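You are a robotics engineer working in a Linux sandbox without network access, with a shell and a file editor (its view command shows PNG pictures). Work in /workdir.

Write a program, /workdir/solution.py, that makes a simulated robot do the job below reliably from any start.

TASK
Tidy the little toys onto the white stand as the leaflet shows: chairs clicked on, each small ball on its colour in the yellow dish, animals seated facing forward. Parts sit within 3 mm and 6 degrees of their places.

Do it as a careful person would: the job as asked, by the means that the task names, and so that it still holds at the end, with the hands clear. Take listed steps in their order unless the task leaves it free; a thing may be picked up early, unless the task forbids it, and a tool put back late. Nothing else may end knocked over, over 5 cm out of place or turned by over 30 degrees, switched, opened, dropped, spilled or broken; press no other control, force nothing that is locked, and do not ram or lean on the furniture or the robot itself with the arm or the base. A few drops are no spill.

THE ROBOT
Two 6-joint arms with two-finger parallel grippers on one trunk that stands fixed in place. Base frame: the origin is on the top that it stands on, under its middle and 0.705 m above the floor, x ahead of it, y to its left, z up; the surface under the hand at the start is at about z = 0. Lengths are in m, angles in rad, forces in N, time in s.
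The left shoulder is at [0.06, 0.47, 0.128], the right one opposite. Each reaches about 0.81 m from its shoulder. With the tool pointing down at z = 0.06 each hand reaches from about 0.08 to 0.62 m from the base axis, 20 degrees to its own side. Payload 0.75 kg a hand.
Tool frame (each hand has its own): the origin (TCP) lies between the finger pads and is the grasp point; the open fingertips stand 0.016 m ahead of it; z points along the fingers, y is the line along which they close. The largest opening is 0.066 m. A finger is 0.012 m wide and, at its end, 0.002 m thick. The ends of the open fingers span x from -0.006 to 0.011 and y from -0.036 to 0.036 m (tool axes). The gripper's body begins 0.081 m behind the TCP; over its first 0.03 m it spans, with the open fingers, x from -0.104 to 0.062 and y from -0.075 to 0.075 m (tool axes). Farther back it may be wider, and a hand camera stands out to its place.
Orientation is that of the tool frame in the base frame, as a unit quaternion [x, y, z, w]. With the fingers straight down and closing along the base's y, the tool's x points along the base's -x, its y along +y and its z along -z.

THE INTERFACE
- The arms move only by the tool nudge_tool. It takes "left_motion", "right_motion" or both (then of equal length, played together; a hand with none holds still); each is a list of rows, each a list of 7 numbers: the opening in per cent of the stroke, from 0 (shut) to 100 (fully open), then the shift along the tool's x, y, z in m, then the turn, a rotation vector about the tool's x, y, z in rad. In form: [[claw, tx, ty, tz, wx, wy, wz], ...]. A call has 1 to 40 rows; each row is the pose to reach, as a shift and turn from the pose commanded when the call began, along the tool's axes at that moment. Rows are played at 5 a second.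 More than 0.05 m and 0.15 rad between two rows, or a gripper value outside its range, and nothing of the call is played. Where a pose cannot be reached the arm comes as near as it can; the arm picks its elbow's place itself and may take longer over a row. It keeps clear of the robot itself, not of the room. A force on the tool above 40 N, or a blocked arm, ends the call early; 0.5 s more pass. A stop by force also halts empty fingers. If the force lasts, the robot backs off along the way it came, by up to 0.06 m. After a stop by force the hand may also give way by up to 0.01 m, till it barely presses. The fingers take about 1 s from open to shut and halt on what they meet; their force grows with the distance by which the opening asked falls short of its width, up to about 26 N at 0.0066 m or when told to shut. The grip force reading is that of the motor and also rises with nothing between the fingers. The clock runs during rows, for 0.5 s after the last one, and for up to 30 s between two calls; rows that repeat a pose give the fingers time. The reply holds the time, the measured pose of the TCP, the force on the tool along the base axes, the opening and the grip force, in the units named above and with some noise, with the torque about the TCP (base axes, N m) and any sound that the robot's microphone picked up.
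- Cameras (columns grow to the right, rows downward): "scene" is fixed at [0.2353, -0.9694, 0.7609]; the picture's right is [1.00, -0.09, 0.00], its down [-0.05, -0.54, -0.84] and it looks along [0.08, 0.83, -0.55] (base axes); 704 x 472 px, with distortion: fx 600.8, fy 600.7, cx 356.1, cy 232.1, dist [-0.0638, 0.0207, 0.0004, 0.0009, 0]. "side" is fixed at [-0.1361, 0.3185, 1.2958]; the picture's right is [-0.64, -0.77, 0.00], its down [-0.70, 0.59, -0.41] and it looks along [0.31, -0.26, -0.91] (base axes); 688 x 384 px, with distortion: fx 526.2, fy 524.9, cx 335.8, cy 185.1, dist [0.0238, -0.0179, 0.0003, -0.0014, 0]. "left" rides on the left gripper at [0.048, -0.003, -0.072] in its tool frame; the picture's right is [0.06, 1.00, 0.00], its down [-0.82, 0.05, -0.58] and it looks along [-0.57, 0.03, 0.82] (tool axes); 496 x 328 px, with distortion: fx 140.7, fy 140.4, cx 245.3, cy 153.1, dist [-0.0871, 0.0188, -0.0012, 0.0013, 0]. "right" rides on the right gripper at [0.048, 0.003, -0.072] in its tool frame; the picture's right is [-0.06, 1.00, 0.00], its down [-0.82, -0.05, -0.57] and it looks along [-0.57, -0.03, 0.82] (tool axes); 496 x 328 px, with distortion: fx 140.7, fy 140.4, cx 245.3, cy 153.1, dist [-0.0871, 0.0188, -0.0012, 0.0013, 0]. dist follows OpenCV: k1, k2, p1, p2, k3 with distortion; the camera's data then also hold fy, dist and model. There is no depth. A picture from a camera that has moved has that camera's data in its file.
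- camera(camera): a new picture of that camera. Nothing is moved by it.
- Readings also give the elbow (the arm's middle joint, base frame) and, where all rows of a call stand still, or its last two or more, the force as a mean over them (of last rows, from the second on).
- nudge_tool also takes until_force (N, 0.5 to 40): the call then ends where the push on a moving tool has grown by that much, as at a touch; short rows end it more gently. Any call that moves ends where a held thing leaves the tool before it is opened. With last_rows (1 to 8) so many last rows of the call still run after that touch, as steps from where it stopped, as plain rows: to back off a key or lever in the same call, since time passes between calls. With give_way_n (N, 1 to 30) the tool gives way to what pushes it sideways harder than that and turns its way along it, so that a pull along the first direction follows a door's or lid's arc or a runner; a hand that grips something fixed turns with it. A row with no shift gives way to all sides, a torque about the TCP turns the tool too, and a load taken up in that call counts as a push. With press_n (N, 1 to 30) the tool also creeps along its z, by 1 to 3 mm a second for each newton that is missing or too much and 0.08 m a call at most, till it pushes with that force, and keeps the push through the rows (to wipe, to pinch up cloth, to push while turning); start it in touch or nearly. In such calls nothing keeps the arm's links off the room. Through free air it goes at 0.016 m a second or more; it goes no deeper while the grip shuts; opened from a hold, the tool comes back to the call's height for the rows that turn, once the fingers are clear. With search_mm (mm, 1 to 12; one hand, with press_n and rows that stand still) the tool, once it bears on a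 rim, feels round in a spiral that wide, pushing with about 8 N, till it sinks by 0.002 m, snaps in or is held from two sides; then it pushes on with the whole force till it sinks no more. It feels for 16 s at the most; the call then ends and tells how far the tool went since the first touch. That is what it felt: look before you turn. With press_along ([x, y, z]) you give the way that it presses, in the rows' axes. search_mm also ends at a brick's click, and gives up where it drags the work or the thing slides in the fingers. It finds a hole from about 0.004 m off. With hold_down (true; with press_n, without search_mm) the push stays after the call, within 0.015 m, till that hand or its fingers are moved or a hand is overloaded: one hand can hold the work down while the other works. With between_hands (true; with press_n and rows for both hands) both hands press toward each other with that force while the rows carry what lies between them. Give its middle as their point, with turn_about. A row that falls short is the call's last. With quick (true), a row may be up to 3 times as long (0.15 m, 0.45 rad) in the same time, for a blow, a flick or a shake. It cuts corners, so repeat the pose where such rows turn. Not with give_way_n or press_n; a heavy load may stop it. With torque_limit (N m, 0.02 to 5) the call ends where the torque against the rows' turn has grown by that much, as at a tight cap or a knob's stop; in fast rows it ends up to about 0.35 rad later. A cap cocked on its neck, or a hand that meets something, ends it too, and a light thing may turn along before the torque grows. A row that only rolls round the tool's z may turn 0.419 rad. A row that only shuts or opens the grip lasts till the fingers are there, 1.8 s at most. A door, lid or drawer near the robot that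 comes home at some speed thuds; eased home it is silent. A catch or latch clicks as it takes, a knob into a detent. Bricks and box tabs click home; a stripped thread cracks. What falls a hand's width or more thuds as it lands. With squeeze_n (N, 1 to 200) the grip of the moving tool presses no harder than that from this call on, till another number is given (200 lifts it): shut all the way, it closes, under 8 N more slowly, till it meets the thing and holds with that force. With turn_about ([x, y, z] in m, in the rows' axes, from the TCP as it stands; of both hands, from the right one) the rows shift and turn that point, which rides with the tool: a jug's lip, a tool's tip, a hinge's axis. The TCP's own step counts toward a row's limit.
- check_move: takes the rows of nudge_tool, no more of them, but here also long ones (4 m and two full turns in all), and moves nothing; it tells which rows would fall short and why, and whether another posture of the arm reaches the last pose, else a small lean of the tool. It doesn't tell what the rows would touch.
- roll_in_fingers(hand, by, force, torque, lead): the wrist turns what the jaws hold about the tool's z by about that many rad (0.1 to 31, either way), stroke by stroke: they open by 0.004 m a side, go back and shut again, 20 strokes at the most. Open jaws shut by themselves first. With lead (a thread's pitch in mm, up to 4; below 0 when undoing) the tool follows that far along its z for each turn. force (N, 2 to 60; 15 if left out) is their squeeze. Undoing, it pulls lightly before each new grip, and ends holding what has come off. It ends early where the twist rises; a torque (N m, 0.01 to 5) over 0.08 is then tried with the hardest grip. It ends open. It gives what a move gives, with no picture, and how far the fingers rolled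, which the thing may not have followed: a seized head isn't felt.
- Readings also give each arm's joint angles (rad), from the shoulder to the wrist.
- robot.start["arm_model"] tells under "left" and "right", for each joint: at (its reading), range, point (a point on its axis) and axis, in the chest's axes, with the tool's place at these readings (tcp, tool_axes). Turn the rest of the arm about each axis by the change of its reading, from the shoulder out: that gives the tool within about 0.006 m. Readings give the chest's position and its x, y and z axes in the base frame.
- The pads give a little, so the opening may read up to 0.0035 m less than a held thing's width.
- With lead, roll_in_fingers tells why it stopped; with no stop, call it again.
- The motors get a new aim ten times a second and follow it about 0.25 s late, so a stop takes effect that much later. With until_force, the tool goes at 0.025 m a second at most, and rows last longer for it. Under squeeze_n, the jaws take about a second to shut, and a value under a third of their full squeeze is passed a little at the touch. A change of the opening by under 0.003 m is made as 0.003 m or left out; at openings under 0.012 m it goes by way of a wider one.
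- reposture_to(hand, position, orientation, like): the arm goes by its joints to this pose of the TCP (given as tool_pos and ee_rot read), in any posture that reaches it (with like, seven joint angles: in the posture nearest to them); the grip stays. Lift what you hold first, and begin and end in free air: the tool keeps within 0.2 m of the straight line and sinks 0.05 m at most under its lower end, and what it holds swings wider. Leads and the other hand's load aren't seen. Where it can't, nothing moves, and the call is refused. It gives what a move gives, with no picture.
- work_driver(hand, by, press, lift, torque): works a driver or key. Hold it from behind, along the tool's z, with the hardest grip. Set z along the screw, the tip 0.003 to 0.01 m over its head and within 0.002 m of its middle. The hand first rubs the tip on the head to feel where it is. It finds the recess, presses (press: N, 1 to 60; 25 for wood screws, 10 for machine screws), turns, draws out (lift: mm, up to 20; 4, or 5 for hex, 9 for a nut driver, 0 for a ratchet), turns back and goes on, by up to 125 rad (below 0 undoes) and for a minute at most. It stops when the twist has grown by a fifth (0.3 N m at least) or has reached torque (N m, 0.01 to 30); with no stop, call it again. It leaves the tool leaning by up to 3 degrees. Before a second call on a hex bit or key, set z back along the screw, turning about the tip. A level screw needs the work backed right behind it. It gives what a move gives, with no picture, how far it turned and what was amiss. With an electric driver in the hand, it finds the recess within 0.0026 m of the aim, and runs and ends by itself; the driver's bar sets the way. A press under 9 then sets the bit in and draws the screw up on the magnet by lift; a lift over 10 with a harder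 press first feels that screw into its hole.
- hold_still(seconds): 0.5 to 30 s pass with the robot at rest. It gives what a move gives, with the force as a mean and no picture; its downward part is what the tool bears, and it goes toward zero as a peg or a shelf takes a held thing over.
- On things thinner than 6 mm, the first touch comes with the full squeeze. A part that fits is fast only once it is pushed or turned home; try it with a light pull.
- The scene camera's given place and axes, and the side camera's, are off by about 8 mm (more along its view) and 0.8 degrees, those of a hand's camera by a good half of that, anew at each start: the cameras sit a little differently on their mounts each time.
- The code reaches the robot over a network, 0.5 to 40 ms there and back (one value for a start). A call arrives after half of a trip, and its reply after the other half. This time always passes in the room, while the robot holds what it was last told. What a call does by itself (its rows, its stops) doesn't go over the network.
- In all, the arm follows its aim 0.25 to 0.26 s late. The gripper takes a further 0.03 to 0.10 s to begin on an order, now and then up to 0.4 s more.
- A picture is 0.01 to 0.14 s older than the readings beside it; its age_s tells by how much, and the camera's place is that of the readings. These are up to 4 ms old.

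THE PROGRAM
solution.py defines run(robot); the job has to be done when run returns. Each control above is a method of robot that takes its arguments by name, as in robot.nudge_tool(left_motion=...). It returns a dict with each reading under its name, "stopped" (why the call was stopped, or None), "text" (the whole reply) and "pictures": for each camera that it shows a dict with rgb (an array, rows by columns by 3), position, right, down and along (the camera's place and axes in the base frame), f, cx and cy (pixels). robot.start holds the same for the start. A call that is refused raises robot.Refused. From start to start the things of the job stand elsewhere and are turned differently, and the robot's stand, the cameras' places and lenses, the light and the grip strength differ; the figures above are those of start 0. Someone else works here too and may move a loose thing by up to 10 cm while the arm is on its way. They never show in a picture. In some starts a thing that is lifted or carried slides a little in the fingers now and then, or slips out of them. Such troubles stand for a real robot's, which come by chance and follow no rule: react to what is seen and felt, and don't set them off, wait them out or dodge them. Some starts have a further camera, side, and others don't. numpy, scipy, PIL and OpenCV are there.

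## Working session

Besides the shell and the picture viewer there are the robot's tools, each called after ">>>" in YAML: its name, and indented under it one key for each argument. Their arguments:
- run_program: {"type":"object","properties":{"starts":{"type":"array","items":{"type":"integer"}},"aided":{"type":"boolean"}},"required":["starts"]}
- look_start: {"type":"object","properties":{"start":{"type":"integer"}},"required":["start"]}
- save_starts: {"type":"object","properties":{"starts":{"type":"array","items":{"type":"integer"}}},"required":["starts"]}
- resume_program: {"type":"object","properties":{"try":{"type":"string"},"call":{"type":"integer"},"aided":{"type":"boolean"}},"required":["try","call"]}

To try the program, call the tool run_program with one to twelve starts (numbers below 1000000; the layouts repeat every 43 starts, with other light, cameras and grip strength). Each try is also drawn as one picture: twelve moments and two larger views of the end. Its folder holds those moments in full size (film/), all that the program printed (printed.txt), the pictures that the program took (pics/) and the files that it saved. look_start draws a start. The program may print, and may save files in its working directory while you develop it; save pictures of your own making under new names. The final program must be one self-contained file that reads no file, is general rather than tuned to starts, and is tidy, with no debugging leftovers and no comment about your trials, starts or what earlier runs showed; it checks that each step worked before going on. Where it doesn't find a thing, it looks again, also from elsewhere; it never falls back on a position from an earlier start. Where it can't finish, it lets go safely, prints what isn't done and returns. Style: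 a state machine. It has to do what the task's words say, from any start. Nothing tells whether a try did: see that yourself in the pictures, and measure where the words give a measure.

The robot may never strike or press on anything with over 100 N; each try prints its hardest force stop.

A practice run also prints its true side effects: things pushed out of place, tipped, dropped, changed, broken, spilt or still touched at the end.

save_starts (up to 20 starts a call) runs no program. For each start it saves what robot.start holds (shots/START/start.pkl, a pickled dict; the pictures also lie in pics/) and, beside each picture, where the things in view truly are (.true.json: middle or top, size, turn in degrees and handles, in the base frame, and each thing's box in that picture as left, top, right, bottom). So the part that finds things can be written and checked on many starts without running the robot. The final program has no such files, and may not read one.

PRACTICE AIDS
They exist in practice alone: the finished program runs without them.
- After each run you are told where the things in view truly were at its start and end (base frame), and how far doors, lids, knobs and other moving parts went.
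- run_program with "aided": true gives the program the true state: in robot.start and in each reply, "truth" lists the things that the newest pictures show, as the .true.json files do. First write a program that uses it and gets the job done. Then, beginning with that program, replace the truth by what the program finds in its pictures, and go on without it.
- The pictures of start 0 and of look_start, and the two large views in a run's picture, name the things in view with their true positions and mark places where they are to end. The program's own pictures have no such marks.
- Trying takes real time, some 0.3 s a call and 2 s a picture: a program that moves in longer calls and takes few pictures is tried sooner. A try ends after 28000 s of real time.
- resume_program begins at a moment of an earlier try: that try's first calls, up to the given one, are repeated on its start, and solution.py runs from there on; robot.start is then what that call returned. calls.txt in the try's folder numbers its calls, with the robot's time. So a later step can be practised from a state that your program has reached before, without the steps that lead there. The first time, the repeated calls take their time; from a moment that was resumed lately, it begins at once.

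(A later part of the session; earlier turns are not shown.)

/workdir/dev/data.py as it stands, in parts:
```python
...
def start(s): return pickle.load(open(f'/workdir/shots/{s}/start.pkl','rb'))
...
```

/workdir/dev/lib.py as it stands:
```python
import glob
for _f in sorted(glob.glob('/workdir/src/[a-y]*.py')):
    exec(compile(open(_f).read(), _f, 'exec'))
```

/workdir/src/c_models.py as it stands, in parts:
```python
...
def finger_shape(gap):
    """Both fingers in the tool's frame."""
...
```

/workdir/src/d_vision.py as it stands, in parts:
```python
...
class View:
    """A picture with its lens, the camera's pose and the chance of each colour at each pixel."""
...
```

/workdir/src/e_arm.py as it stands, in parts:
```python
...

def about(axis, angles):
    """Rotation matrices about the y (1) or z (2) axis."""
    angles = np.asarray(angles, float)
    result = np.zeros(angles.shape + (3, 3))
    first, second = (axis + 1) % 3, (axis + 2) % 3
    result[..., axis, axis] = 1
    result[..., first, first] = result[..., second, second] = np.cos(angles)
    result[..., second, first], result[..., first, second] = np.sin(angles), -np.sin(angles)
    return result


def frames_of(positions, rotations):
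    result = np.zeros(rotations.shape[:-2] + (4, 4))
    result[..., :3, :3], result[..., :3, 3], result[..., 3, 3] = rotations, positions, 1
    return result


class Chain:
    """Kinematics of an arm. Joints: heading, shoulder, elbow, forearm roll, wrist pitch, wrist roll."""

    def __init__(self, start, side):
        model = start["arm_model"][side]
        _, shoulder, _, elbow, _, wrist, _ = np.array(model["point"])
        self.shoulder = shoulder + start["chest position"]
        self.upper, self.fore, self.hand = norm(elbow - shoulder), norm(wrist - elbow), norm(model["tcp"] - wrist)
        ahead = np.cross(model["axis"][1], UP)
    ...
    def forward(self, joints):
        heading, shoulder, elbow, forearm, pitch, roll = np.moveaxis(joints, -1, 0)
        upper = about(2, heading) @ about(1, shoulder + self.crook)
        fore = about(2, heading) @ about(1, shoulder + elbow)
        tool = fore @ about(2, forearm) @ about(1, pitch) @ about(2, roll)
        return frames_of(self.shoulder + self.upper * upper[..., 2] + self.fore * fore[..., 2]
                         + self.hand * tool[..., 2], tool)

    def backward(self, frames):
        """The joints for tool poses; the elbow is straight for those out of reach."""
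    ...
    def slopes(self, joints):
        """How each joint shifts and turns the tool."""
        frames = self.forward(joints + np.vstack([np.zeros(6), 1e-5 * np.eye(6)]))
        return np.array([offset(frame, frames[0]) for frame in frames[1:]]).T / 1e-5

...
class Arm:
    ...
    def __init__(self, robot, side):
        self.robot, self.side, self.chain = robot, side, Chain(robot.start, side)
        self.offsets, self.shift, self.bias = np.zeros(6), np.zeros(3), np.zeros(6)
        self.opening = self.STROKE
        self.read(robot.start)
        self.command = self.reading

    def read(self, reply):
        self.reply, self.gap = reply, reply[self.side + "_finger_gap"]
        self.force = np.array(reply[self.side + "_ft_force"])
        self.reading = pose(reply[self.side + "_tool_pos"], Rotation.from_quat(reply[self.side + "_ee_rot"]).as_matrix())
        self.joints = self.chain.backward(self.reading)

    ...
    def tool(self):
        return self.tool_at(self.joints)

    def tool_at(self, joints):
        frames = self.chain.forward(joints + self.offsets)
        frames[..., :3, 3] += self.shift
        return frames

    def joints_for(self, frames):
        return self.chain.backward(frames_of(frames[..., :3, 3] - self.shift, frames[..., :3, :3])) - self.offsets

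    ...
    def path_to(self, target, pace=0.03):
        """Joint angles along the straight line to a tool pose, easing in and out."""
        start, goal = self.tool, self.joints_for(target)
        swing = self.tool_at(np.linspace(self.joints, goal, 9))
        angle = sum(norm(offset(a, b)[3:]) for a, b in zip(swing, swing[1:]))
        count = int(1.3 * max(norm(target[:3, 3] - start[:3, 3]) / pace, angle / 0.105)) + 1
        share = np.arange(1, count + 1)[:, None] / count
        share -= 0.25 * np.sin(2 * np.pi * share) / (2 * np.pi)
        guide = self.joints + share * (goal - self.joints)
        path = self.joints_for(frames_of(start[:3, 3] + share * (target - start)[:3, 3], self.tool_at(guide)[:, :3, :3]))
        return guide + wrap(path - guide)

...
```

```bash
cd /workdir; cat dev/ba.py dev/calib.py dev/data.py dev/e4.py mont.py dev/plot.py; ls runs; ls shots/0 shots/0/pics; cat shots/0/pics/000_left.true.json | head -50
```

```text
from models import *
import data,pickle
np.set_printoptions(precision=1,suppress=True,linewidth=190)
def draw(view,pic,items,sc=3,crop=True,marks=True):
    im=pic['rgb'][...,::-1].astype('float32');im=np.clip(im*235/np.percentile(im,99.5),0,255).astype('uint8')
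    im=cv2.resize(im,None,fx=sc,fy=sc,interpolation=cv2.INTER_CUBIC);allp=[]
    for k,(sh,fr) in enumerate(items):
        if not(sh.curves or sh.ovals or sh.rims):continue
        o=Outline(view,sh,fr,items[:k]+items[k+1:])
        if len(o.points)<3:continue
        px,_=o.place(fr);m,_,t=o.measure(fr,2)
        if k==0:allp=px
        for a,b,w in zip(px,m,t):
            cv2.circle(im,tuple(np.rint(((a+.5)*sc-.5)*4).astype(int)),3,(0,255,0) if w>0 and norm(a-b)<.7 else (255,0,255),-1,cv2.LINE_AA,2)
    if crop and len(allp):
        c=(allp.min(0)+allp.max(0))/2*sc;h=int(np.ptp(allp,axis=0).max()*sc/2*1.25)+6
        im=cv2.getRectSubPix(im,(2*h,2*h),(float(c[0]),float(c[1])))
    return im
def sheet(ims,path,cols,size=None):
    ims=[cv2.resize(i,size,interpolation=cv2.INTER_AREA if i.shape[0]>size[1] else cv2.INTER_CUBIC) if size else i for i in ims]
    while len(ims)%cols:ims.append(ims[0]*0)
    cv2.imwrite(path,np.vstack([np.hstack(ims[i:i+cols]) for i in range(0,len(ims),cols)]))
def adjust(obs,build,p,free,prior,iters=5,reaches=(2,2),sig=5.):
    """obs: dicts with view, frame, others, expected, arg. Joint fit of poses and shape parameters."""
    p=dict(p);p0=dict(p)
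    for it in range(iters):
        args={o.get('arg') for o in obs};mk=lambda q,a:build(q,a) if a else build(q)
        sh={a:mk(p,a) for a in args};shs={a:[mk({**p,k:p[k]+.05},a) for k in free] for a in args}
        H=np.eye(len(free))/sig**2;g=np.array([p0[k]-p[k] for k in free])/sig**2;ss=[]
        for o in obs:
            s=sh[o.get('arg')];v=o['view'];pr=o.get('prior',prior)
            f=Fit([v],s,o['frame'],pr,o.get('others',()),reaches,o.get('expected'));o['frame']=f.frame;o['fit']=f
            if f.support<.45:continue
            ol=Outline(v,s,f.frame,o.get('others',()));m,n,t=ol.measure(f.frame,2);miss,Jp=f._rows(ol,m,n)
            w=ol.weight*t/(1+(miss/.5)**2/2)**2;eye=apply(inverse(f.frame),v.frame[:3,3]);px=ol.place(f.frame)[0]
            Js=np.stack([((v.project(apply(f.frame,q.contour(eye)[0][ol.index]))-px)*n).sum(1)/.05 for q in shs[o.get('arg')]],1)
            A=(Jp.T*w)@Jp+pr;B=(Jp.T*w)@Js;gp=Jp.T@(w*miss)-pr@offset(f.frame,o.get('expected',f.frame))
            H+=(Js.T*w)@Js-B.T@np.linalg.solve(A,B);g+=Js.T@(w*miss)-B.T@np.linalg.solve(A,gp)
            ss.append((f.support,np.sqrt((w*miss**2).sum()/w.sum())))
        d=np.linalg.solve(H,g)
        for k,x in zip(free,d):p[k]+=float(np.clip(x*1.3,-2.5,2.5))
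        print(it,len(ss),'of',len(obs),np.mean(ss,0)*100,'step %.2f'%abs(d).max())
    sd=np.sqrt(np.diag(np.linalg.inv(H)))
    print(', '.join('%s=%.2f(%.2f)'%(k,p[k],s) for k,s in zip(free,sd)))
    return p
P_FING.update(xt0=-1.39,xt1=8.62,y0=0.0,th=1.53,xc=-27.64,yc=7.41,xd=19.58,yd=26.25)
U=np.array([MM,MM,MM,DEG,DEG,DEG])
def tp(st,s):return pose(st[s+'_tool_pos'],Rotation.from_quat(st[s+'_ee_rot']).as_matrix())
def mount_of(st,side):
    v=View(st['pictures'][side]);v.frame=inverse(tp(st,side))@v.frame
    f=Fit([v],fingers(P_FING,st[side+'_finger_gap']*1000),np.eye(4),spread(4,4,.3,.3),(),(18,14,10,6,4,2.5,2))
    return inverse(f.frame)@v.frame, v.frame
def load_run(path):
    D=pickle.load(open(path+'/log.pkl','rb'));st=D['start'];M={s:mount_of(st,s) for s in('left','right')};out=[]
    for e in D['log']:
        if e['what']!='look' or e['cam'] not in M:continue
        s=e['cam'];pic=e['r']['pictures'][s];v=View(pic);T=v.frame@inverse(M[s][1]);T=tp(e['last'],s);v.frame=T@M[s][0]
        gap=e['last'][s+'_finger_gap']*1000
        out.append(dict(view=v,pic=pic,tool=T,mount=M[s][0],tag=e['tag'],q=e['q'],qc=e['qc'],side=s,gap=gap,truth={t['name']:t for t in e['r'].get('truth',[])},hand=(fingers(P_FING,gap),T),run=path,start=st))
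    return out
from ba import *
from scipy.optimize import least_squares
import os
STAND=stand(P_STAND)
def calibrated(run):
    """Looks of a run with camera poses in the frame in which the stand is at its true place."""
    O=load_run(run);st=O[0]['start']
    for side in {o['side'] for o in O}:
        C=Chain(st,side);S=[o for o in O if o['side']==side];obs=[];given=mount_of(st,side)[1]
        for o in S:o['q']=C.backward(View(o['pic']).frame@inverse(given))
        cache=run+'/cal_%s.pkl'%side
        cam=lambda z,o:moved(np.eye(4),z[6:12])@C.forward(o['q']+z[:6])@moved(np.eye(4),z[12:18])@o['mount']
        if os.path.exists(cache):z=pickle.load(open(cache,'rb'))
        else:
          z=np.zeros(18)
          for rnd in range(2):
            obs=[]
            for o in S:
                t=o['truth'].get('white toy stand')
                if not t or (rnd==0 and 'stand' not in o['tag']):continue
                M=data.tpose(t);best=None;o['view'].frame=cam(z,o);T=o['view'].frame@inverse(o['mount']);hand=[(o['hand'][0],T)]
                for yaw in((-8,-4,0,4,8) if rnd==0 else (0,)):
                    f=Fit([o['view']],STAND,T@pose(yaw=yaw*DEG)@inverse(T)@M,spread(10,10,2,4),hand,(14,10,7,5,3,2) if rnd==0 else (4,2.5,2))
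                    if best is None or f.count>best.count:best=f
                if best.support>.45 and best.count>80:
                    W=np.linalg.inv(np.linalg.cholesky(np.linalg.inv(best.information+spread(30,30,10,10))*.3+np.diag((np.array([.15,.15,.15,.07,.07,.07])*U)**2)))
                    obs.append((o,M,inverse(o['view'].frame)@best.frame,W))
            sig=np.r_[np.array([.5,.5,.5,5,5,5])*DEG,np.array([5,5,5,.3,.3,1])*U,np.array([.6,.6,.6,.2,.2,.2])*U]
            res=lambda x:np.r_[np.concatenate([W@offset(cam(x*sig,o)@seen,M) for o,M,seen,W in obs]),x]
            s=least_squares(res,z/sig,loss='soft_l1');z=s.x*sig
          print(run,side,len(obs),'cost/obs %.1f'%(s.cost/len(obs)),'off',(z[:6]/DEG).round(2),'base',z[6:12]/U,'mount',(z[12:]/U).round(2).tolist())
          pickle.dump(z,open(cache,'wb'))
        for o in S:
            o['view'].frame=cam(z,o);o['tool']=o['view'].frame@inverse(o['mount']);o['hand']=(o['hand'][0],o['tool'])
    return O
def crop(o,name,size=300,r=.045):
    c=np.array(o['truth'][name]['centre']);v=o['view'];p=v.project(c[None])[0];h=r/norm(c-v.frame[:3,3])*v.focal[0]*1.15
    im=o['pic']['rgb'][...,::-1].astype('float32');im=np.clip(im*235/np.percentile(im,99.5),0,255).astype('uint8');k=size/2/h
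    return cv2.warpAffine(im,np.array([[k,0,size/2-k*p[0]],[0,k,size/2-k*p[1]]]),(size,size),flags=cv2.INTER_CUBIC)
def share(obs,upright=True):
    """Sets each look's expected pose to the weighted mean of its run."""
    for key in {(o['run'],o['name']) for o in obs}:
        S=[o for o in obs if (o['run'],o['name'])==key];ref=S[0]['expected'];H=spread(20,1,.3,20);g=-H@offset(ref,S[0]['true'])
        for o in S:
            if o['fit'].support<.45:continue
            I=o['fit'].information;P=o['prior'];C=np.linalg.inv(I+P)
            W=P-P@C@P;g+=P@offset(o['frame'],ref);H=H+W
        ref=moved(ref,np.linalg.solve(H,g))
        for o in S:o['expected']=ref
        print('   ',key[0][-7:],key[1],'mean-true',offset(ref,S[0]['true'])/U,'own',ref[:3,:3].T@offset(ref,S[0]['true'])[:3]*1e3)
def select(O,word,far=.2):
    out=[]
    for o in O:
        for n,t in o['truth'].items():
            if word in n and 'tray' not in n and norm(t['centre']-o['view'].frame[:3,3])<far and word in o['tag'] and n==o['tag']:
                M=data.tpose(t);out.append(dict(o,name=n,true=M,frame=M,expected=M,others=[o['hand']],prior=spread(.4,.4,.25,.25)))
    return out
import pickle,json,glob,cv2,numpy as np
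from scipy.spatial.transform import Rotation as Rot
NAMES={'stand':'white toy stand','dish':'little yellow dish','red chair':'little red chair','blue chair':'little blue chair','pink ball':'small pink spiky ball','blue ball':'small blue spiky ball','green ball':'small green spiky ball','bear':'little brown bear','rabbit':'little white rabbit'}
def start(s): return pickle.load(open(f'/workdir/shots/{s}/start.pkl','rb'))
def things(s):
    T={}
    for f in sorted(glob.glob(f'/workdir/shots/{s}/pics/*.true.json')):
        for t in json.load(open(f))['things']: T[t['name']]=t
    return T
def tpose(t):
    M=np.eye(4);M[:3,:3]=Rot.from_euler('z',t['yaw'],degrees=True).as_matrix();M[:3,3]=t['centre']
    if 'ball' not in t['name']: M[2,3]=t['foot_top_z'][0]
    else: M[:3,:3]=np.eye(3)
    return M
def proj(p,P):
    R=np.array([p['right'],p['down'],p['along']]);X=(P-p['position'])@R.T
    K=np.array([[p['f'],0,p['cx']],[0,p['fy'],p['cy']],[0,0,1]])
    return cv2.projectPoints(X.reshape(-1,3),np.zeros(3),np.zeros(3),K,np.array(p['dist']))[0].reshape(P.shape[:-1]+(2,))
import sys; sys.path.insert(0, '/workdir/dev')
from rec import *
HAND = np.array([[x, y, z] for x in (-.002, .009) for y in (-.035, .035) for z in (.016,)] + [[x, y, -.04] for x in (-.025, .025) for y in (-.06, -.036, .036, .06)]
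                + [[x, y, -.08] for x in (-.03, 0, .03) for y in (-.075, -.04, 0, .04, .075)] + [[.062, 0, -.07], [-.104, .02, -.095], [-.104, -.02, -.095]])
def clear(F, T):
    P = apply(F,HAND)
    m = P[:, 2].min() - 0.02
    for t in T.values():
        if 'size' not in t or 'leaflet' in t['name'] or 'foot_top_z' not in t: continue
        c = np.array(t['centre']); r = max(t['size'][:2]) / 2; top = t['foot_top_z'][1]
        if t['name'].startswith('tray'): continue
        m = min(m, np.maximum(np.linalg.norm(P[:, :2] - c[:2], axis=1) - r, P[:, 2] - top).min())
    return min(m, (0.52 + 0.72 * P[:, 2] - P[:, 0]).min())
def orbit(A, T, name, leans, naz, d=0.055):
    for lean in leans:
        c = np.array(T[name]['centre'])
        got = []
        for az in np.arange(naz) * 2 * np.pi / naz + lean:
            for dd in (d,d+.015,d+.03):
                F = tool(c,az, lean*DEG * np.array([np.cos(az), np.sin(az)]))@pose([-.022,0,-dd])
                q = A.joints_for(F)
                if A.chain.room(q)>.03 and clear(F, T) > 0.022: got.append((q[5], F));break
        got.sort(key=lambda g: g[0])
        note(name, lean, len(got))
        for _, F in got:
            if min(clear(x, T) for x in A.tool_at(A.path_to(F))) < 0.018:
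                a,b=shifted(A.tool,UP*.06),shifted(F,UP*.06)
                if min(A.chain.room(A.joints_for(x)) for x in (a,b))<0:continue
                A.go(a);A.go(b)
            A.go(F); T.update(truth(look(A,name)))
def run(robot):
    T = truth(robot.start)
    L, R = Arm(robot, 'left'), Arm(robot, 'right')
    try:
        R.go(tool([0.22, -0.42, 0.25]))
        near = min(['little brown bear', 'little white rabbit'], key=lambda n: T[n]['centre'][0])
        chair = min(['little red chair', 'little blue chair'], key=lambda n: T[n]['centre'][0])
        L.go(tool([0.25, 0.05, 0.2]))
        orbit(L, T, 'white toy stand', [0, 25], 4, 0.11)
        orbit(L, T, near, [0, 20, 45], 8, 0.06)
        orbit(L, T, chair, [0, 40], 6,.05)
        orbit(L, T, 'little yellow dish', [0, 35], 4,.05)
        L.go(shifted(L.tool,UP*.08))
        rng = np.random.default_rng(0)
        for k in range(8):
            F=tool(np.array([0.3, 0.06, 0.11]) + rng.normal(0, 1, 3)*[.03,.03,.005],rng.uniform(-1,1))
            L.go(F);n=len(LOG);e=offset(F,L.tool)/U;ok=L.settle(F);note('settle',ok,len(LOG)-n,e,offset(F,L.tool)/U,L.bias*1e3)
            for j in range(2):
                F=shifted(F,-UP*.007);L.go(F,.005);note('   down',offset(F,L.tool)/U)
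            L.go(shifted(F,UP*.05))
    finally:
        save(robot)
import sys,cv2,numpy as np
# mont.py out scale cols crop(x0,y0,x1,y1|-) files...
a=sys.argv; s=float(a[2]); cols=int(a[3]); crop=None if a[4]=='-' else list(map(int,a[4].split(',')))
T=[]
for f in a[5:]:
    im=cv2.imread(f)
    if crop: im=im[crop[1]:crop[3],crop[0]:crop[2]]
    im=cv2.resize(im,None,fx=s,fy=s,interpolation=cv2.INTER_CUBIC)
    im=np.clip(im*min(2.5,235/np.percentile(im,99)),0,255).astype('uint8')
    cv2.putText(im,f.split('/')[-1][:-4],(4,14),0,0.5,(0,255,255),1)
    T.append(im)
H=max(t.shape[0] for t in T);W=max(t.shape[1] for t in T)
T=[cv2.copyMakeBorder(t,0,H-t.shape[0],0,W-t.shape[1],0) for t in T]
while len(T)%cols: T.append(np.zeros_like(T[0]))
cv2.imwrite(a[1],np.vstack([np.hstack(T[i:i+cols]) for i in range(0,len(T),cols)]))
import cv2,numpy as np
COL=[(200,60,0),(0,0,220),(0,150,0),(0,140,220),(150,0,150),(90,90,90)]
def panel(series,title='',size=(420,260),line=True):
    im=np.full((size[1],size[0],3),255,'uint8')
    X=np.concatenate([s[0] for s in series]);Y=np.concatenate([s[1] for s in series])
    x0,x1,y0,y1=X.min(),X.max()+1e-9,Y.min(),Y.max()+1e-9
    f=lambda x,y:(int(45+(x-x0)/(x1-x0)*(size[0]-55)),int(size[1]-20-(y-y0)/(y1-y0)*(size[1]-40)))
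    def ticks(a,b):
        s=10**np.floor(np.log10((b-a)/4));s*=[1,2,5,10][int(np.searchsorted([1.3,2.8,6],(b-a)/4/s))];return np.arange(np.ceil(a/s)*s,b,s)
    for y in ticks(y0,y1):cv2.line(im,f(x0,y),f(x1,y),(225,)*3);cv2.putText(im,'%g'%round(y,4),(2,f(x0,y)[1]+4),0,.38,(0,0,0))
    for x in ticks(x0,x1):cv2.line(im,f(x,y0),f(x,y1),(225,)*3);cv2.putText(im,'%g'%round(x,4),(f(x,y0)[0]-8,size[1]-5),0,.38,(0,0,0))
    for (x,y),c in zip(series,COL*3):
        P=[f(a,b) for a,b in zip(x,y)]
        for p in P:cv2.circle(im,p,2,c,-1)
        if line:cv2.polylines(im,[np.array(P)],False,c,1,cv2.LINE_AA)
    cv2.putText(im,title,(50,13),0,.45,(0,0,0));return im
def grid(ims,cols,path):
    ims=list(ims)
    while len(ims)%cols:ims.append(ims[0]*0+255)
    cv2.imwrite(path,np.vstack([np.hstack(ims[i:i+cols]) for i in range(0,len(ims),cols)]))
004_start5
005_start0
006_start3
006_start8
007_start0
007_start8
008_start11
008_start3
009_start11
009_start3
010_start11
010_start3
011_start11
shots/0:
pics
start.pkl

shots/0/pics:
000_left.json
000_left.png
000_left.true.json
000_right.json
000_right.png
000_right.true.json
000_scene.json
000_scene.png
000_scene.true.json
000_side.json
000_side.png
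000_side.true.json
{"time_s": 0.0, "things": [{"name": "white toy stand", "centre": [0.303, 0.039, 0.022], "size": [0.16, 0.21, 0.043], "yaw": -79.0, "tilt": 0, "foot_top_z": [0.0, 0.043], "box": [139, -24, 256, 121]}, {"name": "little yellow dish", "centre": [0.257, 0.343, 0.017], "size": [0.134, 0.134, 0.024], "yaw": -68.0, "tilt": 0, "foot_top_z": [0.005, 0.029], "box": [333, -18, 428, 87]}, {"name": "small pink spiky ball", "centre": [0.256, -0.121, 0.029], "size": [0.047, 0.047, 0.047], "yaw": 145.0, "tilt": 32, "foot_top_z": [-0.006, 0.063], "box": [97, 14, 136, 52]}, {"name": "small blue spiky ball", "centre": [0.219, -0.224, 0.029], "size": [0.047, 0.047, 0.047], "yaw": -90.0, "tilt": 122, "foot_top_z": [-0.008, 0.065], "box": [-42, -66, 64, 20]}, {"name": "small green spiky ball", "centre": [0.35, -0.142, 0.03], "size": [0.047, 0.047, 0.047], "yaw": -90.0, "tilt": 0, "foot_top_z": [0.006, 0.053], "box": [114, 76, 141, 102]}, {"name": "little brown bear", "centre": [0.405, -0.203, 0.042], "size": [0.044, 0.044, 0.074], "yaw": -75.0, "tilt": 0, "foot_top_z": [0.005, 0.079], "box": [93, 100, 128, 128]}, {"name": "little white rabbit", "centre": [0.42, -0.131, 0.052], "size": [0.044, 0.044, 0.095], "yaw": 66.0, "tilt": 0, "foot_top_z": [0.005, 0.1], "box": [119, 109, 156, 135]}, {"name": "little red chair", "centre": [0.294, 0.211, 0.028], "size": [0.056, 0.056, 0.046], "yaw": -81.0, "tilt": 0, "foot_top_z": [0.005, 0.051], "box": [282, 44, 318, 81]}, {"name": "little blue chair", "centre": [0.206, 0.216, 0.028], "size": [0.056, 0.056, 0.046], "yaw": -113.0, "tilt": 0, "foot_top_z": [0.005, 0.051], "box": [293, -28, 334, 26]}, {"name": "tray of little toys", "centre": [0.35, -0.172, 0.007], "size": [0.15, 0.32, 0.014], "yaw": -90.0, "tilt": 0, "foot_top_z": [0.0, 0.014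], "box": [-9, -52, 172, 141]}, {"name": "green stacking ring", "centre": [0.365, -0.315, 0.009], "size": [0.072, 0.072, 0.018], "yaw": -90.0, "tilt": 0, "foot_top_z": [0.0, 0.018], "box": [46, 75, 89, 109]}, {"name": "yellow stacking ring", "centre": [0.5, -0.325, 0.061], "size": [0.084, 0.084, 0.018], "yaw": -90.0, "tilt": 0, "foot_top_z": [0.052, 0.07], "box": [61, 137, 96, 153]}, {"name": "orange stacking ring", "centre": [0.5, -0.325, 0.043], "size": [0.096, 0.096, 0.018], "yaw": -90.0, "tilt": 0, "foot_top_z": [0.034, 0.052], "box": [66, 132, 105, 148]}, {"name": "blue stacking ring", "centre": [0.285, -0.37, 0.009], "size": [0.06, 0.06, 0.018], "yaw": -90.0, "tilt": 0, "foot_top_z": [0.0, 0.018], "box": [-67, 5, 30, 66]}, {"name": "red stacking ring", "centre": [0.5, -0.325, 0.025], "size": [0.108, 0.108, 0.018], "yaw": -90.0, "tilt": 0, "foot_top_z": [0.016, 0.034], "box": [70, 126, 112, 145]}, {"name": "ring stacker", "centre": [0.5, -0.325, 0.072], "size": [0.12, 0.12, 0.143], "yaw": -90.0, "tilt": 0, "foot_top_z": [0.0, 0.143], "box": [72, 121, 119, 153]}]}
```

View /workdir/start0/pics/000_side.png

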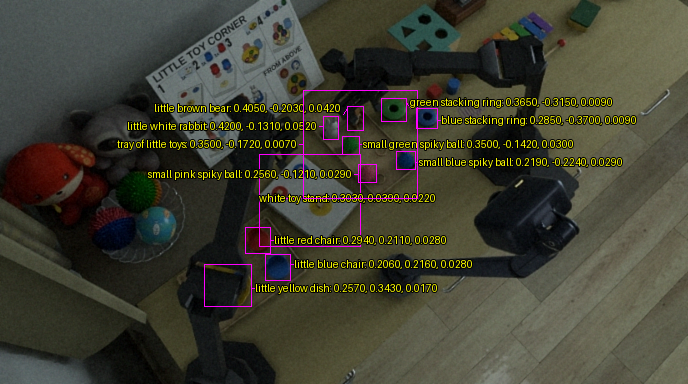

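View /workdir/start0/pics/000_scene.png

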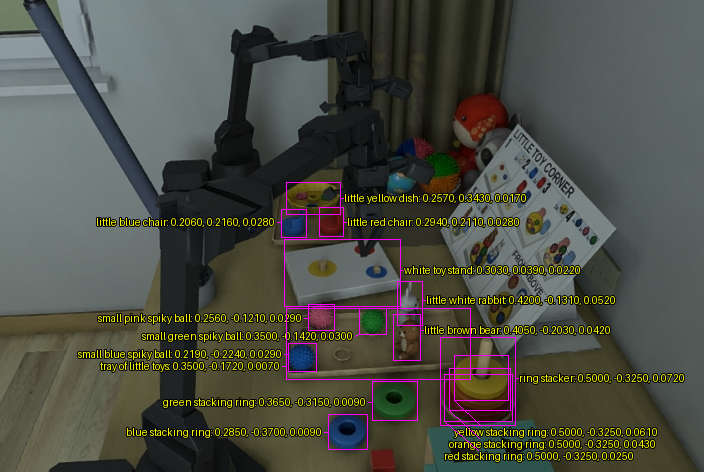

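```bash
cd /workdir; python mont.py v/a.png 1.3 2 - shots/0/pics/000_left.png shots/0/pics/000_right.png shots/7/pics/000_left.png shots/7/pics/000_right.png shots/20/pics/000_left.png shots/20/pics/000_right.png; python - <<'E'
import pickle,glob,numpy as np
np.set_printoptions(precision=2,suppress=True,linewidth=190)
U=np.array([1e-3]*3+[np.pi/180]*3)
for f in glob.glob('/workdir/runs/*/cal_*.pkl'):
    z=pickle.load(open(f,'rb'));print(f[14:],z[:6]*57.3,z[6:12]/U,z[12:]/U)
st=pickle.load(open('/workdir/shots/0/start.pkl','rb'));print(st.keys());print(st['arm_model']['left'])
E
```

```text
006_start3/cal_left.pkl [-0.11 -0.05 -0.23  0.21  0.22 -4.5 ] [-1.19  0.4  -1.46  0.09 -0.08 -0.03] [-1.54 -0.2  -0.59  0.19  0.2  -0.01]
010_start3/cal_left.pkl [-0.08 -0.06 -0.21  0.14  0.19 -4.42] [-1.05 -0.01 -1.08  0.14 -0.05  0.03] [-1.35 -0.2  -0.45  0.19  0.19 -0.01]
006_start8/cal_left.pkl [ 0.33  0.2  -0.12 -4.2  -2.09  8.26] [ 0.74 -1.36  2.08 -0.06 -0.17  1.46] [-0.83  1.11 -0.34  0.3   0.23  0.01]
010_start11/cal_left.pkl [ 0.23 -0.55 -0.02 -1.18  0.68  3.83] [1.83 1.84 0.41 0.19 0.43 0.36] [ 0.2  -1.59  0.02  0.24 -0.21  0.  ]
dict_keys(['stopped', 'text', 'clock', 'left_tool_pos', 'left_ee_rot', 'left_ft_force', 'left_moment', 'left_finger_gap', 'left_grip_force', 'left_joint angles', 'left_elbow', 'right_tool_pos', 'right_ee_rot', 'right_ft_force', 'right_moment', 'right_finger_gap', 'right_grip_force', 'right_joint angles', 'right_elbow', 'chest position', 'chest axes', 'pictures', 'arm_model'])
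{'at': [0.91124, 0.36442, 0.0, 0.94352, 0.0007, 1.84708, 0.91019], 'range': [[-3.05433, 3.05433], [-1.81514, 1.22173], [0.0, 0.0], [0.03491, 3.10669], [-3.05433, 3.05433], [-1.8326, 2.19911], [-3.05433, 3.05433]], 'point': [[0.06, 0.47, -0.048], [0.06, 0.47, 0.0], [0.06, 0.47, 0.0], [0.1596, 0.3415, 0.2591], [0.278, 0.1889, 0.3111], [0.3371, 0.1126, 0.3371], [0.3362, 0.1136, 0.2323]], 'axis': [[0.0, 0.0, -1.0], [0.7903, 0.6127, 0.0], [0.0, 0.0, 0.0], [0.7903, 0.6127, 0.0], [-0.5917, 0.7631, -0.2599], [0.7904, 0.6126, -0.0006], [0.0087, -0.0102, 0.9999]], 'slides': [False, False, False, False, False, False, False], 'tcp': [0.3355, 0.1146, 0.1373], 'tool_axes': [[-1.0, 0.0005, 0.0079], [0.0005, 0.9999, 0.0102], [-0.0079, 0.0102, -0.9999]]}
```

View /workdir/v/a.png

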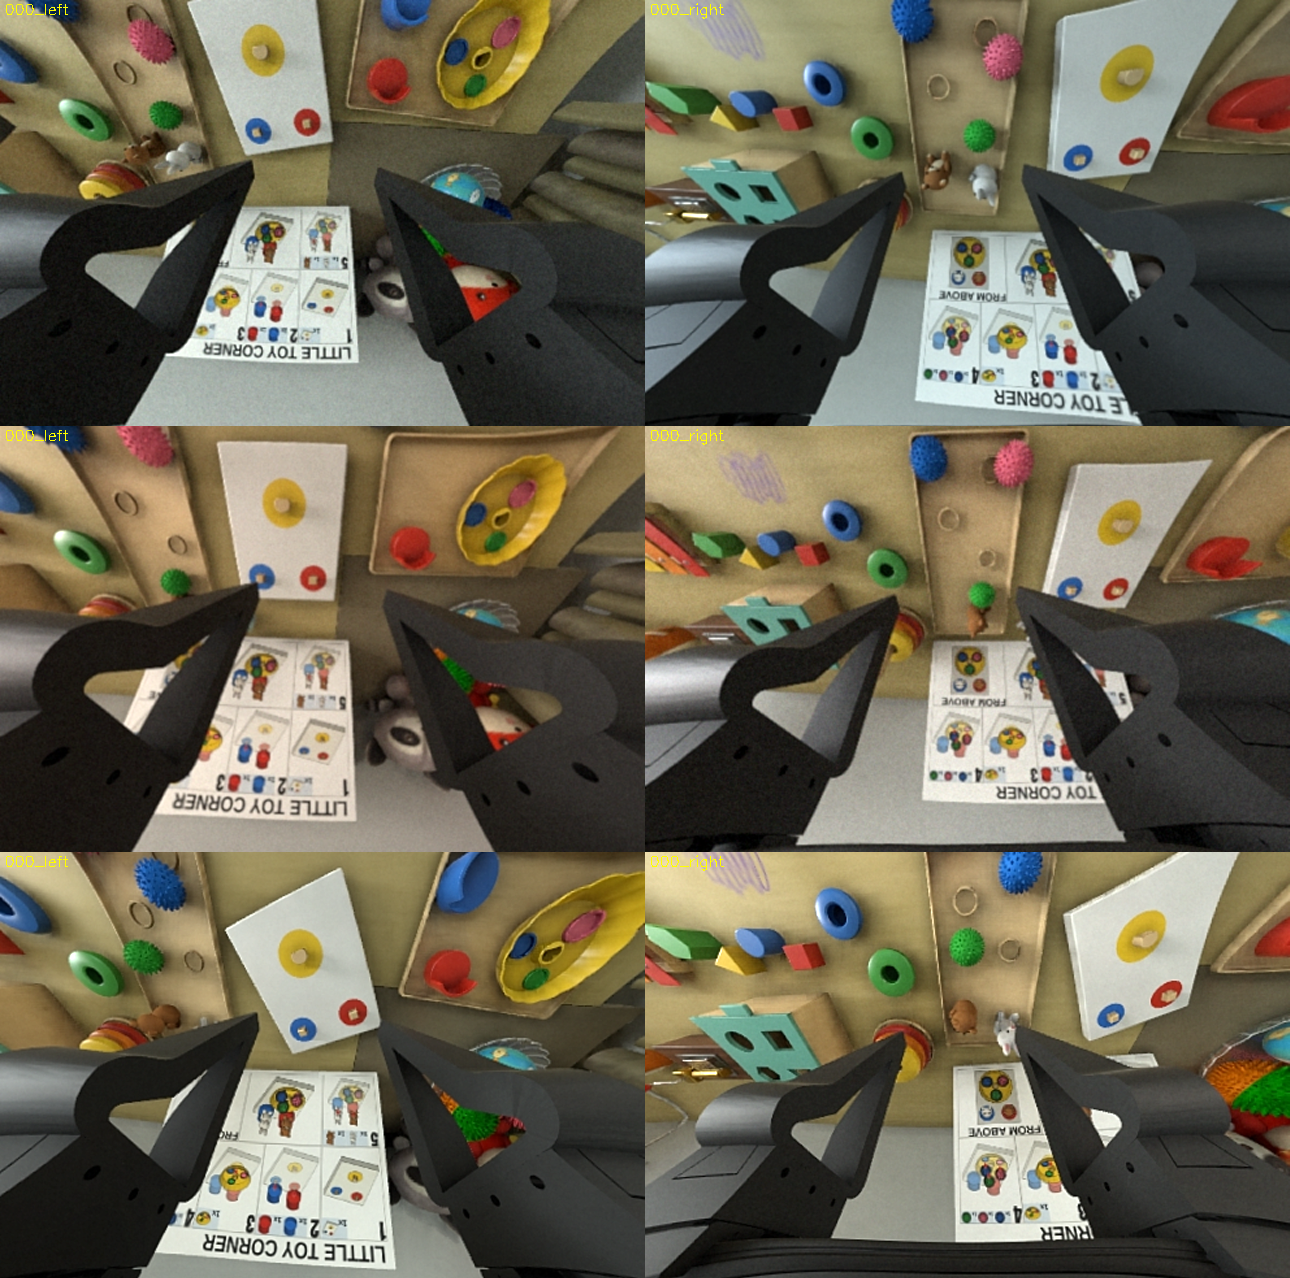

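```bash
cd /workdir; cp -r src src_old
cat > src/a_geometry.py <<'E'
import cv2
import numpy as np
from scipy.optimize import least_squares
from scipy.spatial import ConvexHull
from scipy.spatial.transform import Rotation

MM = 1e-3
DEG = np.pi / 180
AHEAD, ASIDE, UP = np.eye(3)
norm = np.linalg.norm


# ---------------------------------------------------------------- geometry
# Poses are 4 x 4 matrices, and steps are a shift and a rotation vector. Both may come in stacks.

def turn(vector):
    """Rotation matrix of a rotation vector."""
    vector = np.array(vector, float)
    return Rotation.from_rotvec(vector.reshape(-1, 3)).as_matrix().reshape(vector.shape + (3,))


def turn_of(matrix):
    """Rotation vector of a rotation matrix or pose."""
    return Rotation.from_matrix(matrix[..., :3, :3].reshape(-1, 3, 3)).as_rotvec().reshape(matrix.shape[:-2] + (3,))


def about(axis, angles):
    """Rotation matrices about the x (0), y (1) or z (2) axis."""
    angles = np.asarray(angles, float)
    result = np.zeros(angles.shape + (3, 3))
    first, second = (axis + 1) % 3, (axis + 2) % 3
    result[..., axis, axis] = 1
    result[..., first, first] = result[..., second, second] = np.cos(angles)
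    result[..., second, first], result[..., first, second] = np.sin(angles), -np.sin(angles)
    return result


def pose(position=(0, 0, 0), rotation=None, yaw=0.0):
    rotation = about(2, yaw) if rotation is None else rotation
    result = np.zeros(np.broadcast_shapes(np.shape(position)[:-1], rotation.shape[:-2]) + (4, 4))
    result[..., :3, :3], result[..., :3, 3], result[..., 3, 3] = rotation, position, 1
    return result


def inverse(frame):
    back = np.swapaxes(frame[..., :3, :3], -1, -2)
    return pose(-(back @ frame[..., :3, 3:])[..., 0], back)


def apply(frame, points):
    shift = frame[..., :3, 3] if np.ndim(points) == 1 else frame[..., None, :3, 3]
    return np.asarray(points) @ np.swapaxes(frame[..., :3, :3], -1, -2) + shift


def moved(frame, step):
    """The frame shifted by step[:3] and turned about its own origin by step[3:]."""
    return pose(frame[..., :3, 3] + step[..., :3], turn(step[..., 3:]) @ frame[..., :3, :3])


def shifted(frame, shift):
    return pose(frame[..., :3, 3] + shift, frame[..., :3, :3])


def offset(frame, reference):
    """The step that moves the reference onto the frame."""
    twist = turn_of(frame[..., :3, :3] @ np.swapaxes(reference[..., :3, :3], -1, -2))
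    return np.concatenate([(frame - reference)[..., :3, 3], twist], -1)


def yaw_of(frame):
    return np.arctan2(frame[1, 0] - frame[0, 1], frame[0, 0] + frame[1, 1])


def tilt_of(frame):
    return np.arccos(np.clip(frame[..., 2, 2], -1, 1))


def wrap(angle):
    return (angle + np.pi) % (2 * np.pi) - np.pi


def unit(vectors):
    return vectors / (norm(vectors, axis=-1, keepdims=True) + 1e-12)


def deviations(shift, height, tilt, yaw):
    """A step's standard deviations, from mm and degrees."""
    return np.array([shift * MM, shift * MM, height * MM, tilt * DEG, tilt * DEG, yaw * DEG])


def spread(shift, height, tilt, yaw):
    """Information matrix of a pose from its standard deviations (mm and degrees)."""
    return np.diag(deviations(shift, height, tilt, yaw) ** -2.0)
E
python - <<'E'
s=open('/workdir/src/e_arm.py').read()
a=s.index('def about');b=s.index('class Chain')
s=s[:a]+s[b:]
s=s.replace('''        return frames_of(self.shoulder + self.upper * upper[..., 2] + self.fore * fore[..., 2]
                         + self.hand * tool[..., 2], tool)''','''        return pose(self.shoulder + self.upper * upper[..., 2] + self.fore * fore[..., 2] + self.hand * tool[..., 2], tool)''')
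s=s.replace("return np.array([offset(frame, frames[0]) for frame in frames[1:]]).T / 1e-5","return offset(frames[1:], frames[0]).T / 1e-5")
s=s.replace("self.offsets, self.shift, self.bias = np.zeros(6), np.zeros(3), np.zeros(6)","self.bias = np.zeros(6)\n        self.correct(np.zeros(18))")
s=s.replace('''        frames = self.chain.forward(joints + self.offsets)
        frames[..., :3, 3] += self.shift
        return frames
''','''        return self.base @ self.chain.forward(joints + self.offsets) @ self.trim
''')
s=s.replace("self.chain.backward(frames_of(frames[..., :3, 3] - self.shift, frames[..., :3, :3])) - self.offsets","self.chain.backward(inverse(self.base) @ frames @ inverse(self.trim)) - self.offsets")
s=s.replace("    def read(self, reply):",'''    def correct(self, errors):
        """Takes on errors of the joints' readings, of the arm's foot and of the tool's place on the wrist."""
        self.offsets = errors[:6]
        self.base, self.trim = moved(np.eye(4), errors[6:].reshape(2, 6))

    def read(self, reply):''')
s=s.replace("frames_of(","pose(")
s=s.replace("angle = sum(norm(offset(a, b)[3:]) for a, b in zip(swing, swing[1:]))","angle = norm(offset(swing[1:], swing[:-1])[:, 3:], axis=1).sum()")
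open('/workdir/src/e_arm.py','w').write(s)
E
cat > t.py <<'E'
import sys,time;sys.path.insert(0,'dev')
from lib import *
import data
np.set_printoptions(precision=1,suppress=True,linewidth=190)
U=np.array([MM,MM,MM,DEG,DEG,DEG])
A=[]
for s in range(46):
    st=data.start(s)
    for side in('left','right'):
        T=pose(st[side+'_tool_pos'],Rotation.from_quat(st[side+'_ee_rot']).as_matrix())
        v=View(st['pictures'][side]);v.frame=inverse(T)@v.frame;sh=finger_shape(st[side+'_finger_gap'])
        t=time.time()
        F=[Fit([v],sh,pose(np.array(d)*6*MM),spread(5,5,.3,.3),(),(14,10,6,4,2.5,2),np.eye(4)) for d in[(0,0,0),(1,0,0),(-1,0,0),(0,1,0),(0,-1,0),(0,0,1),(0,0,-1)]]
        b=max(F,key=lambda f:f.count);e=offset(b.frame,np.eye(4))/U;A.append(np.r_[e,b.count,b.support*100])
        n=sum(norm(offset(f.frame,b.frame)[:3])<.5*MM for f in F)
        if n<6 or b.support<.5:print(s,side,e,int(b.count),round(b.support,2),n,[int(f.count) for f in F],round(time.time()-t,1))
A=np.array(A);print(A.mean(0),A.std(0),A.min(0),A.max(0))
E
python t.py
```

```text
6 left [-6.4 -3.1 -0.2 -0.2 -0.2  0.4] 192 0.93 5 [191, 58, 192, 90, 192, 192, 192] 0.2
8 left [-5.4  6.9  0.3 -0.2 -0.   0.2] 247 0.94 5 [247, 46, 247, 247, 51, 247, 247] 0.2
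19 left [-8.8  3.3  5.   0.2 -0.3  0.2] 222 0.93 5 [220, 60, 219, 222, 222, 85, 222] 0.2
27 right [-10.7   2.    4.3  -0.1  -0.2  -0.1] 239 0.96 5 [239, 67, 238, 239, 115, 238, 239] 0.2
28 left [ 8.4 -5.5 -6.8  0.3  0.2  0.2] 217 0.92 2 [96, 217, 50, 89, 217, 131, 91] 0.2
32 right [-6.5  8.2 -3.4 -0.  -0.4 -0.2] 257 0.96 5 [256, 65, 257, 257, 57, 257, 257] 0.2
39 right [-10.5   0.8   5.9  -0.2   0.1   0. ] 235 0.96 5 [235, 63, 235, 235, 117, 234, 235] 0.2
45 left [-11.8  -1.4   5.3  -0.1  -0.1   0.2] 208 0.87 5 [207, 61, 207, 98, 207, 208, 206] 0.2
[ -0.9  -0.7   0.1   0.1   0.1  -0.1 240.2  94.3] [ 4.3  2.6  4.7  0.2  0.2  0.2 19.5  3. ] [-11.8  -5.5 -17.1  -0.3  -0.4  -0.6 187.9  80.8] [  8.4   8.2  11.6   0.7   0.7   0.5 282.6  98.6]
```

```bash
cd /workdir; cat > dev/cls.py <<'E'
import numpy as np,cv2
PAL=np.array([(255,255,255),(130,170,200),(20,70,130),(0,230,255),(0,0,255),(200,110,255),(255,80,0),(0,200,0),(0,0,0),(128,128,128)],'float32')
def cls(v):return (v.chance@PAL).astype('uint8')
def rgb(p):
    im=p['rgb'][...,::-1].astype('float32');return np.clip(im*235/np.percentile(im,99.5),0,255).astype('uint8')
E
cat > t.py <<'E'
import sys,time;sys.path.insert(0,'dev')
from lib import *
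import data
from cls import *
R=[]
for s in (1,5,9,13,17,22,27,33,38,44):
    st=data.start(s);side=('left','right')[s%3>0];p=st['pictures'][side]
    R.append(np.hstack([rgb(p)[:170],cls(View(p))[:170]]))
cv2.imwrite('v/a.png',np.hstack([np.vstack(R[:5]),np.vstack(R[5:])]))
E
python t.py
```

```text
(no output)
```

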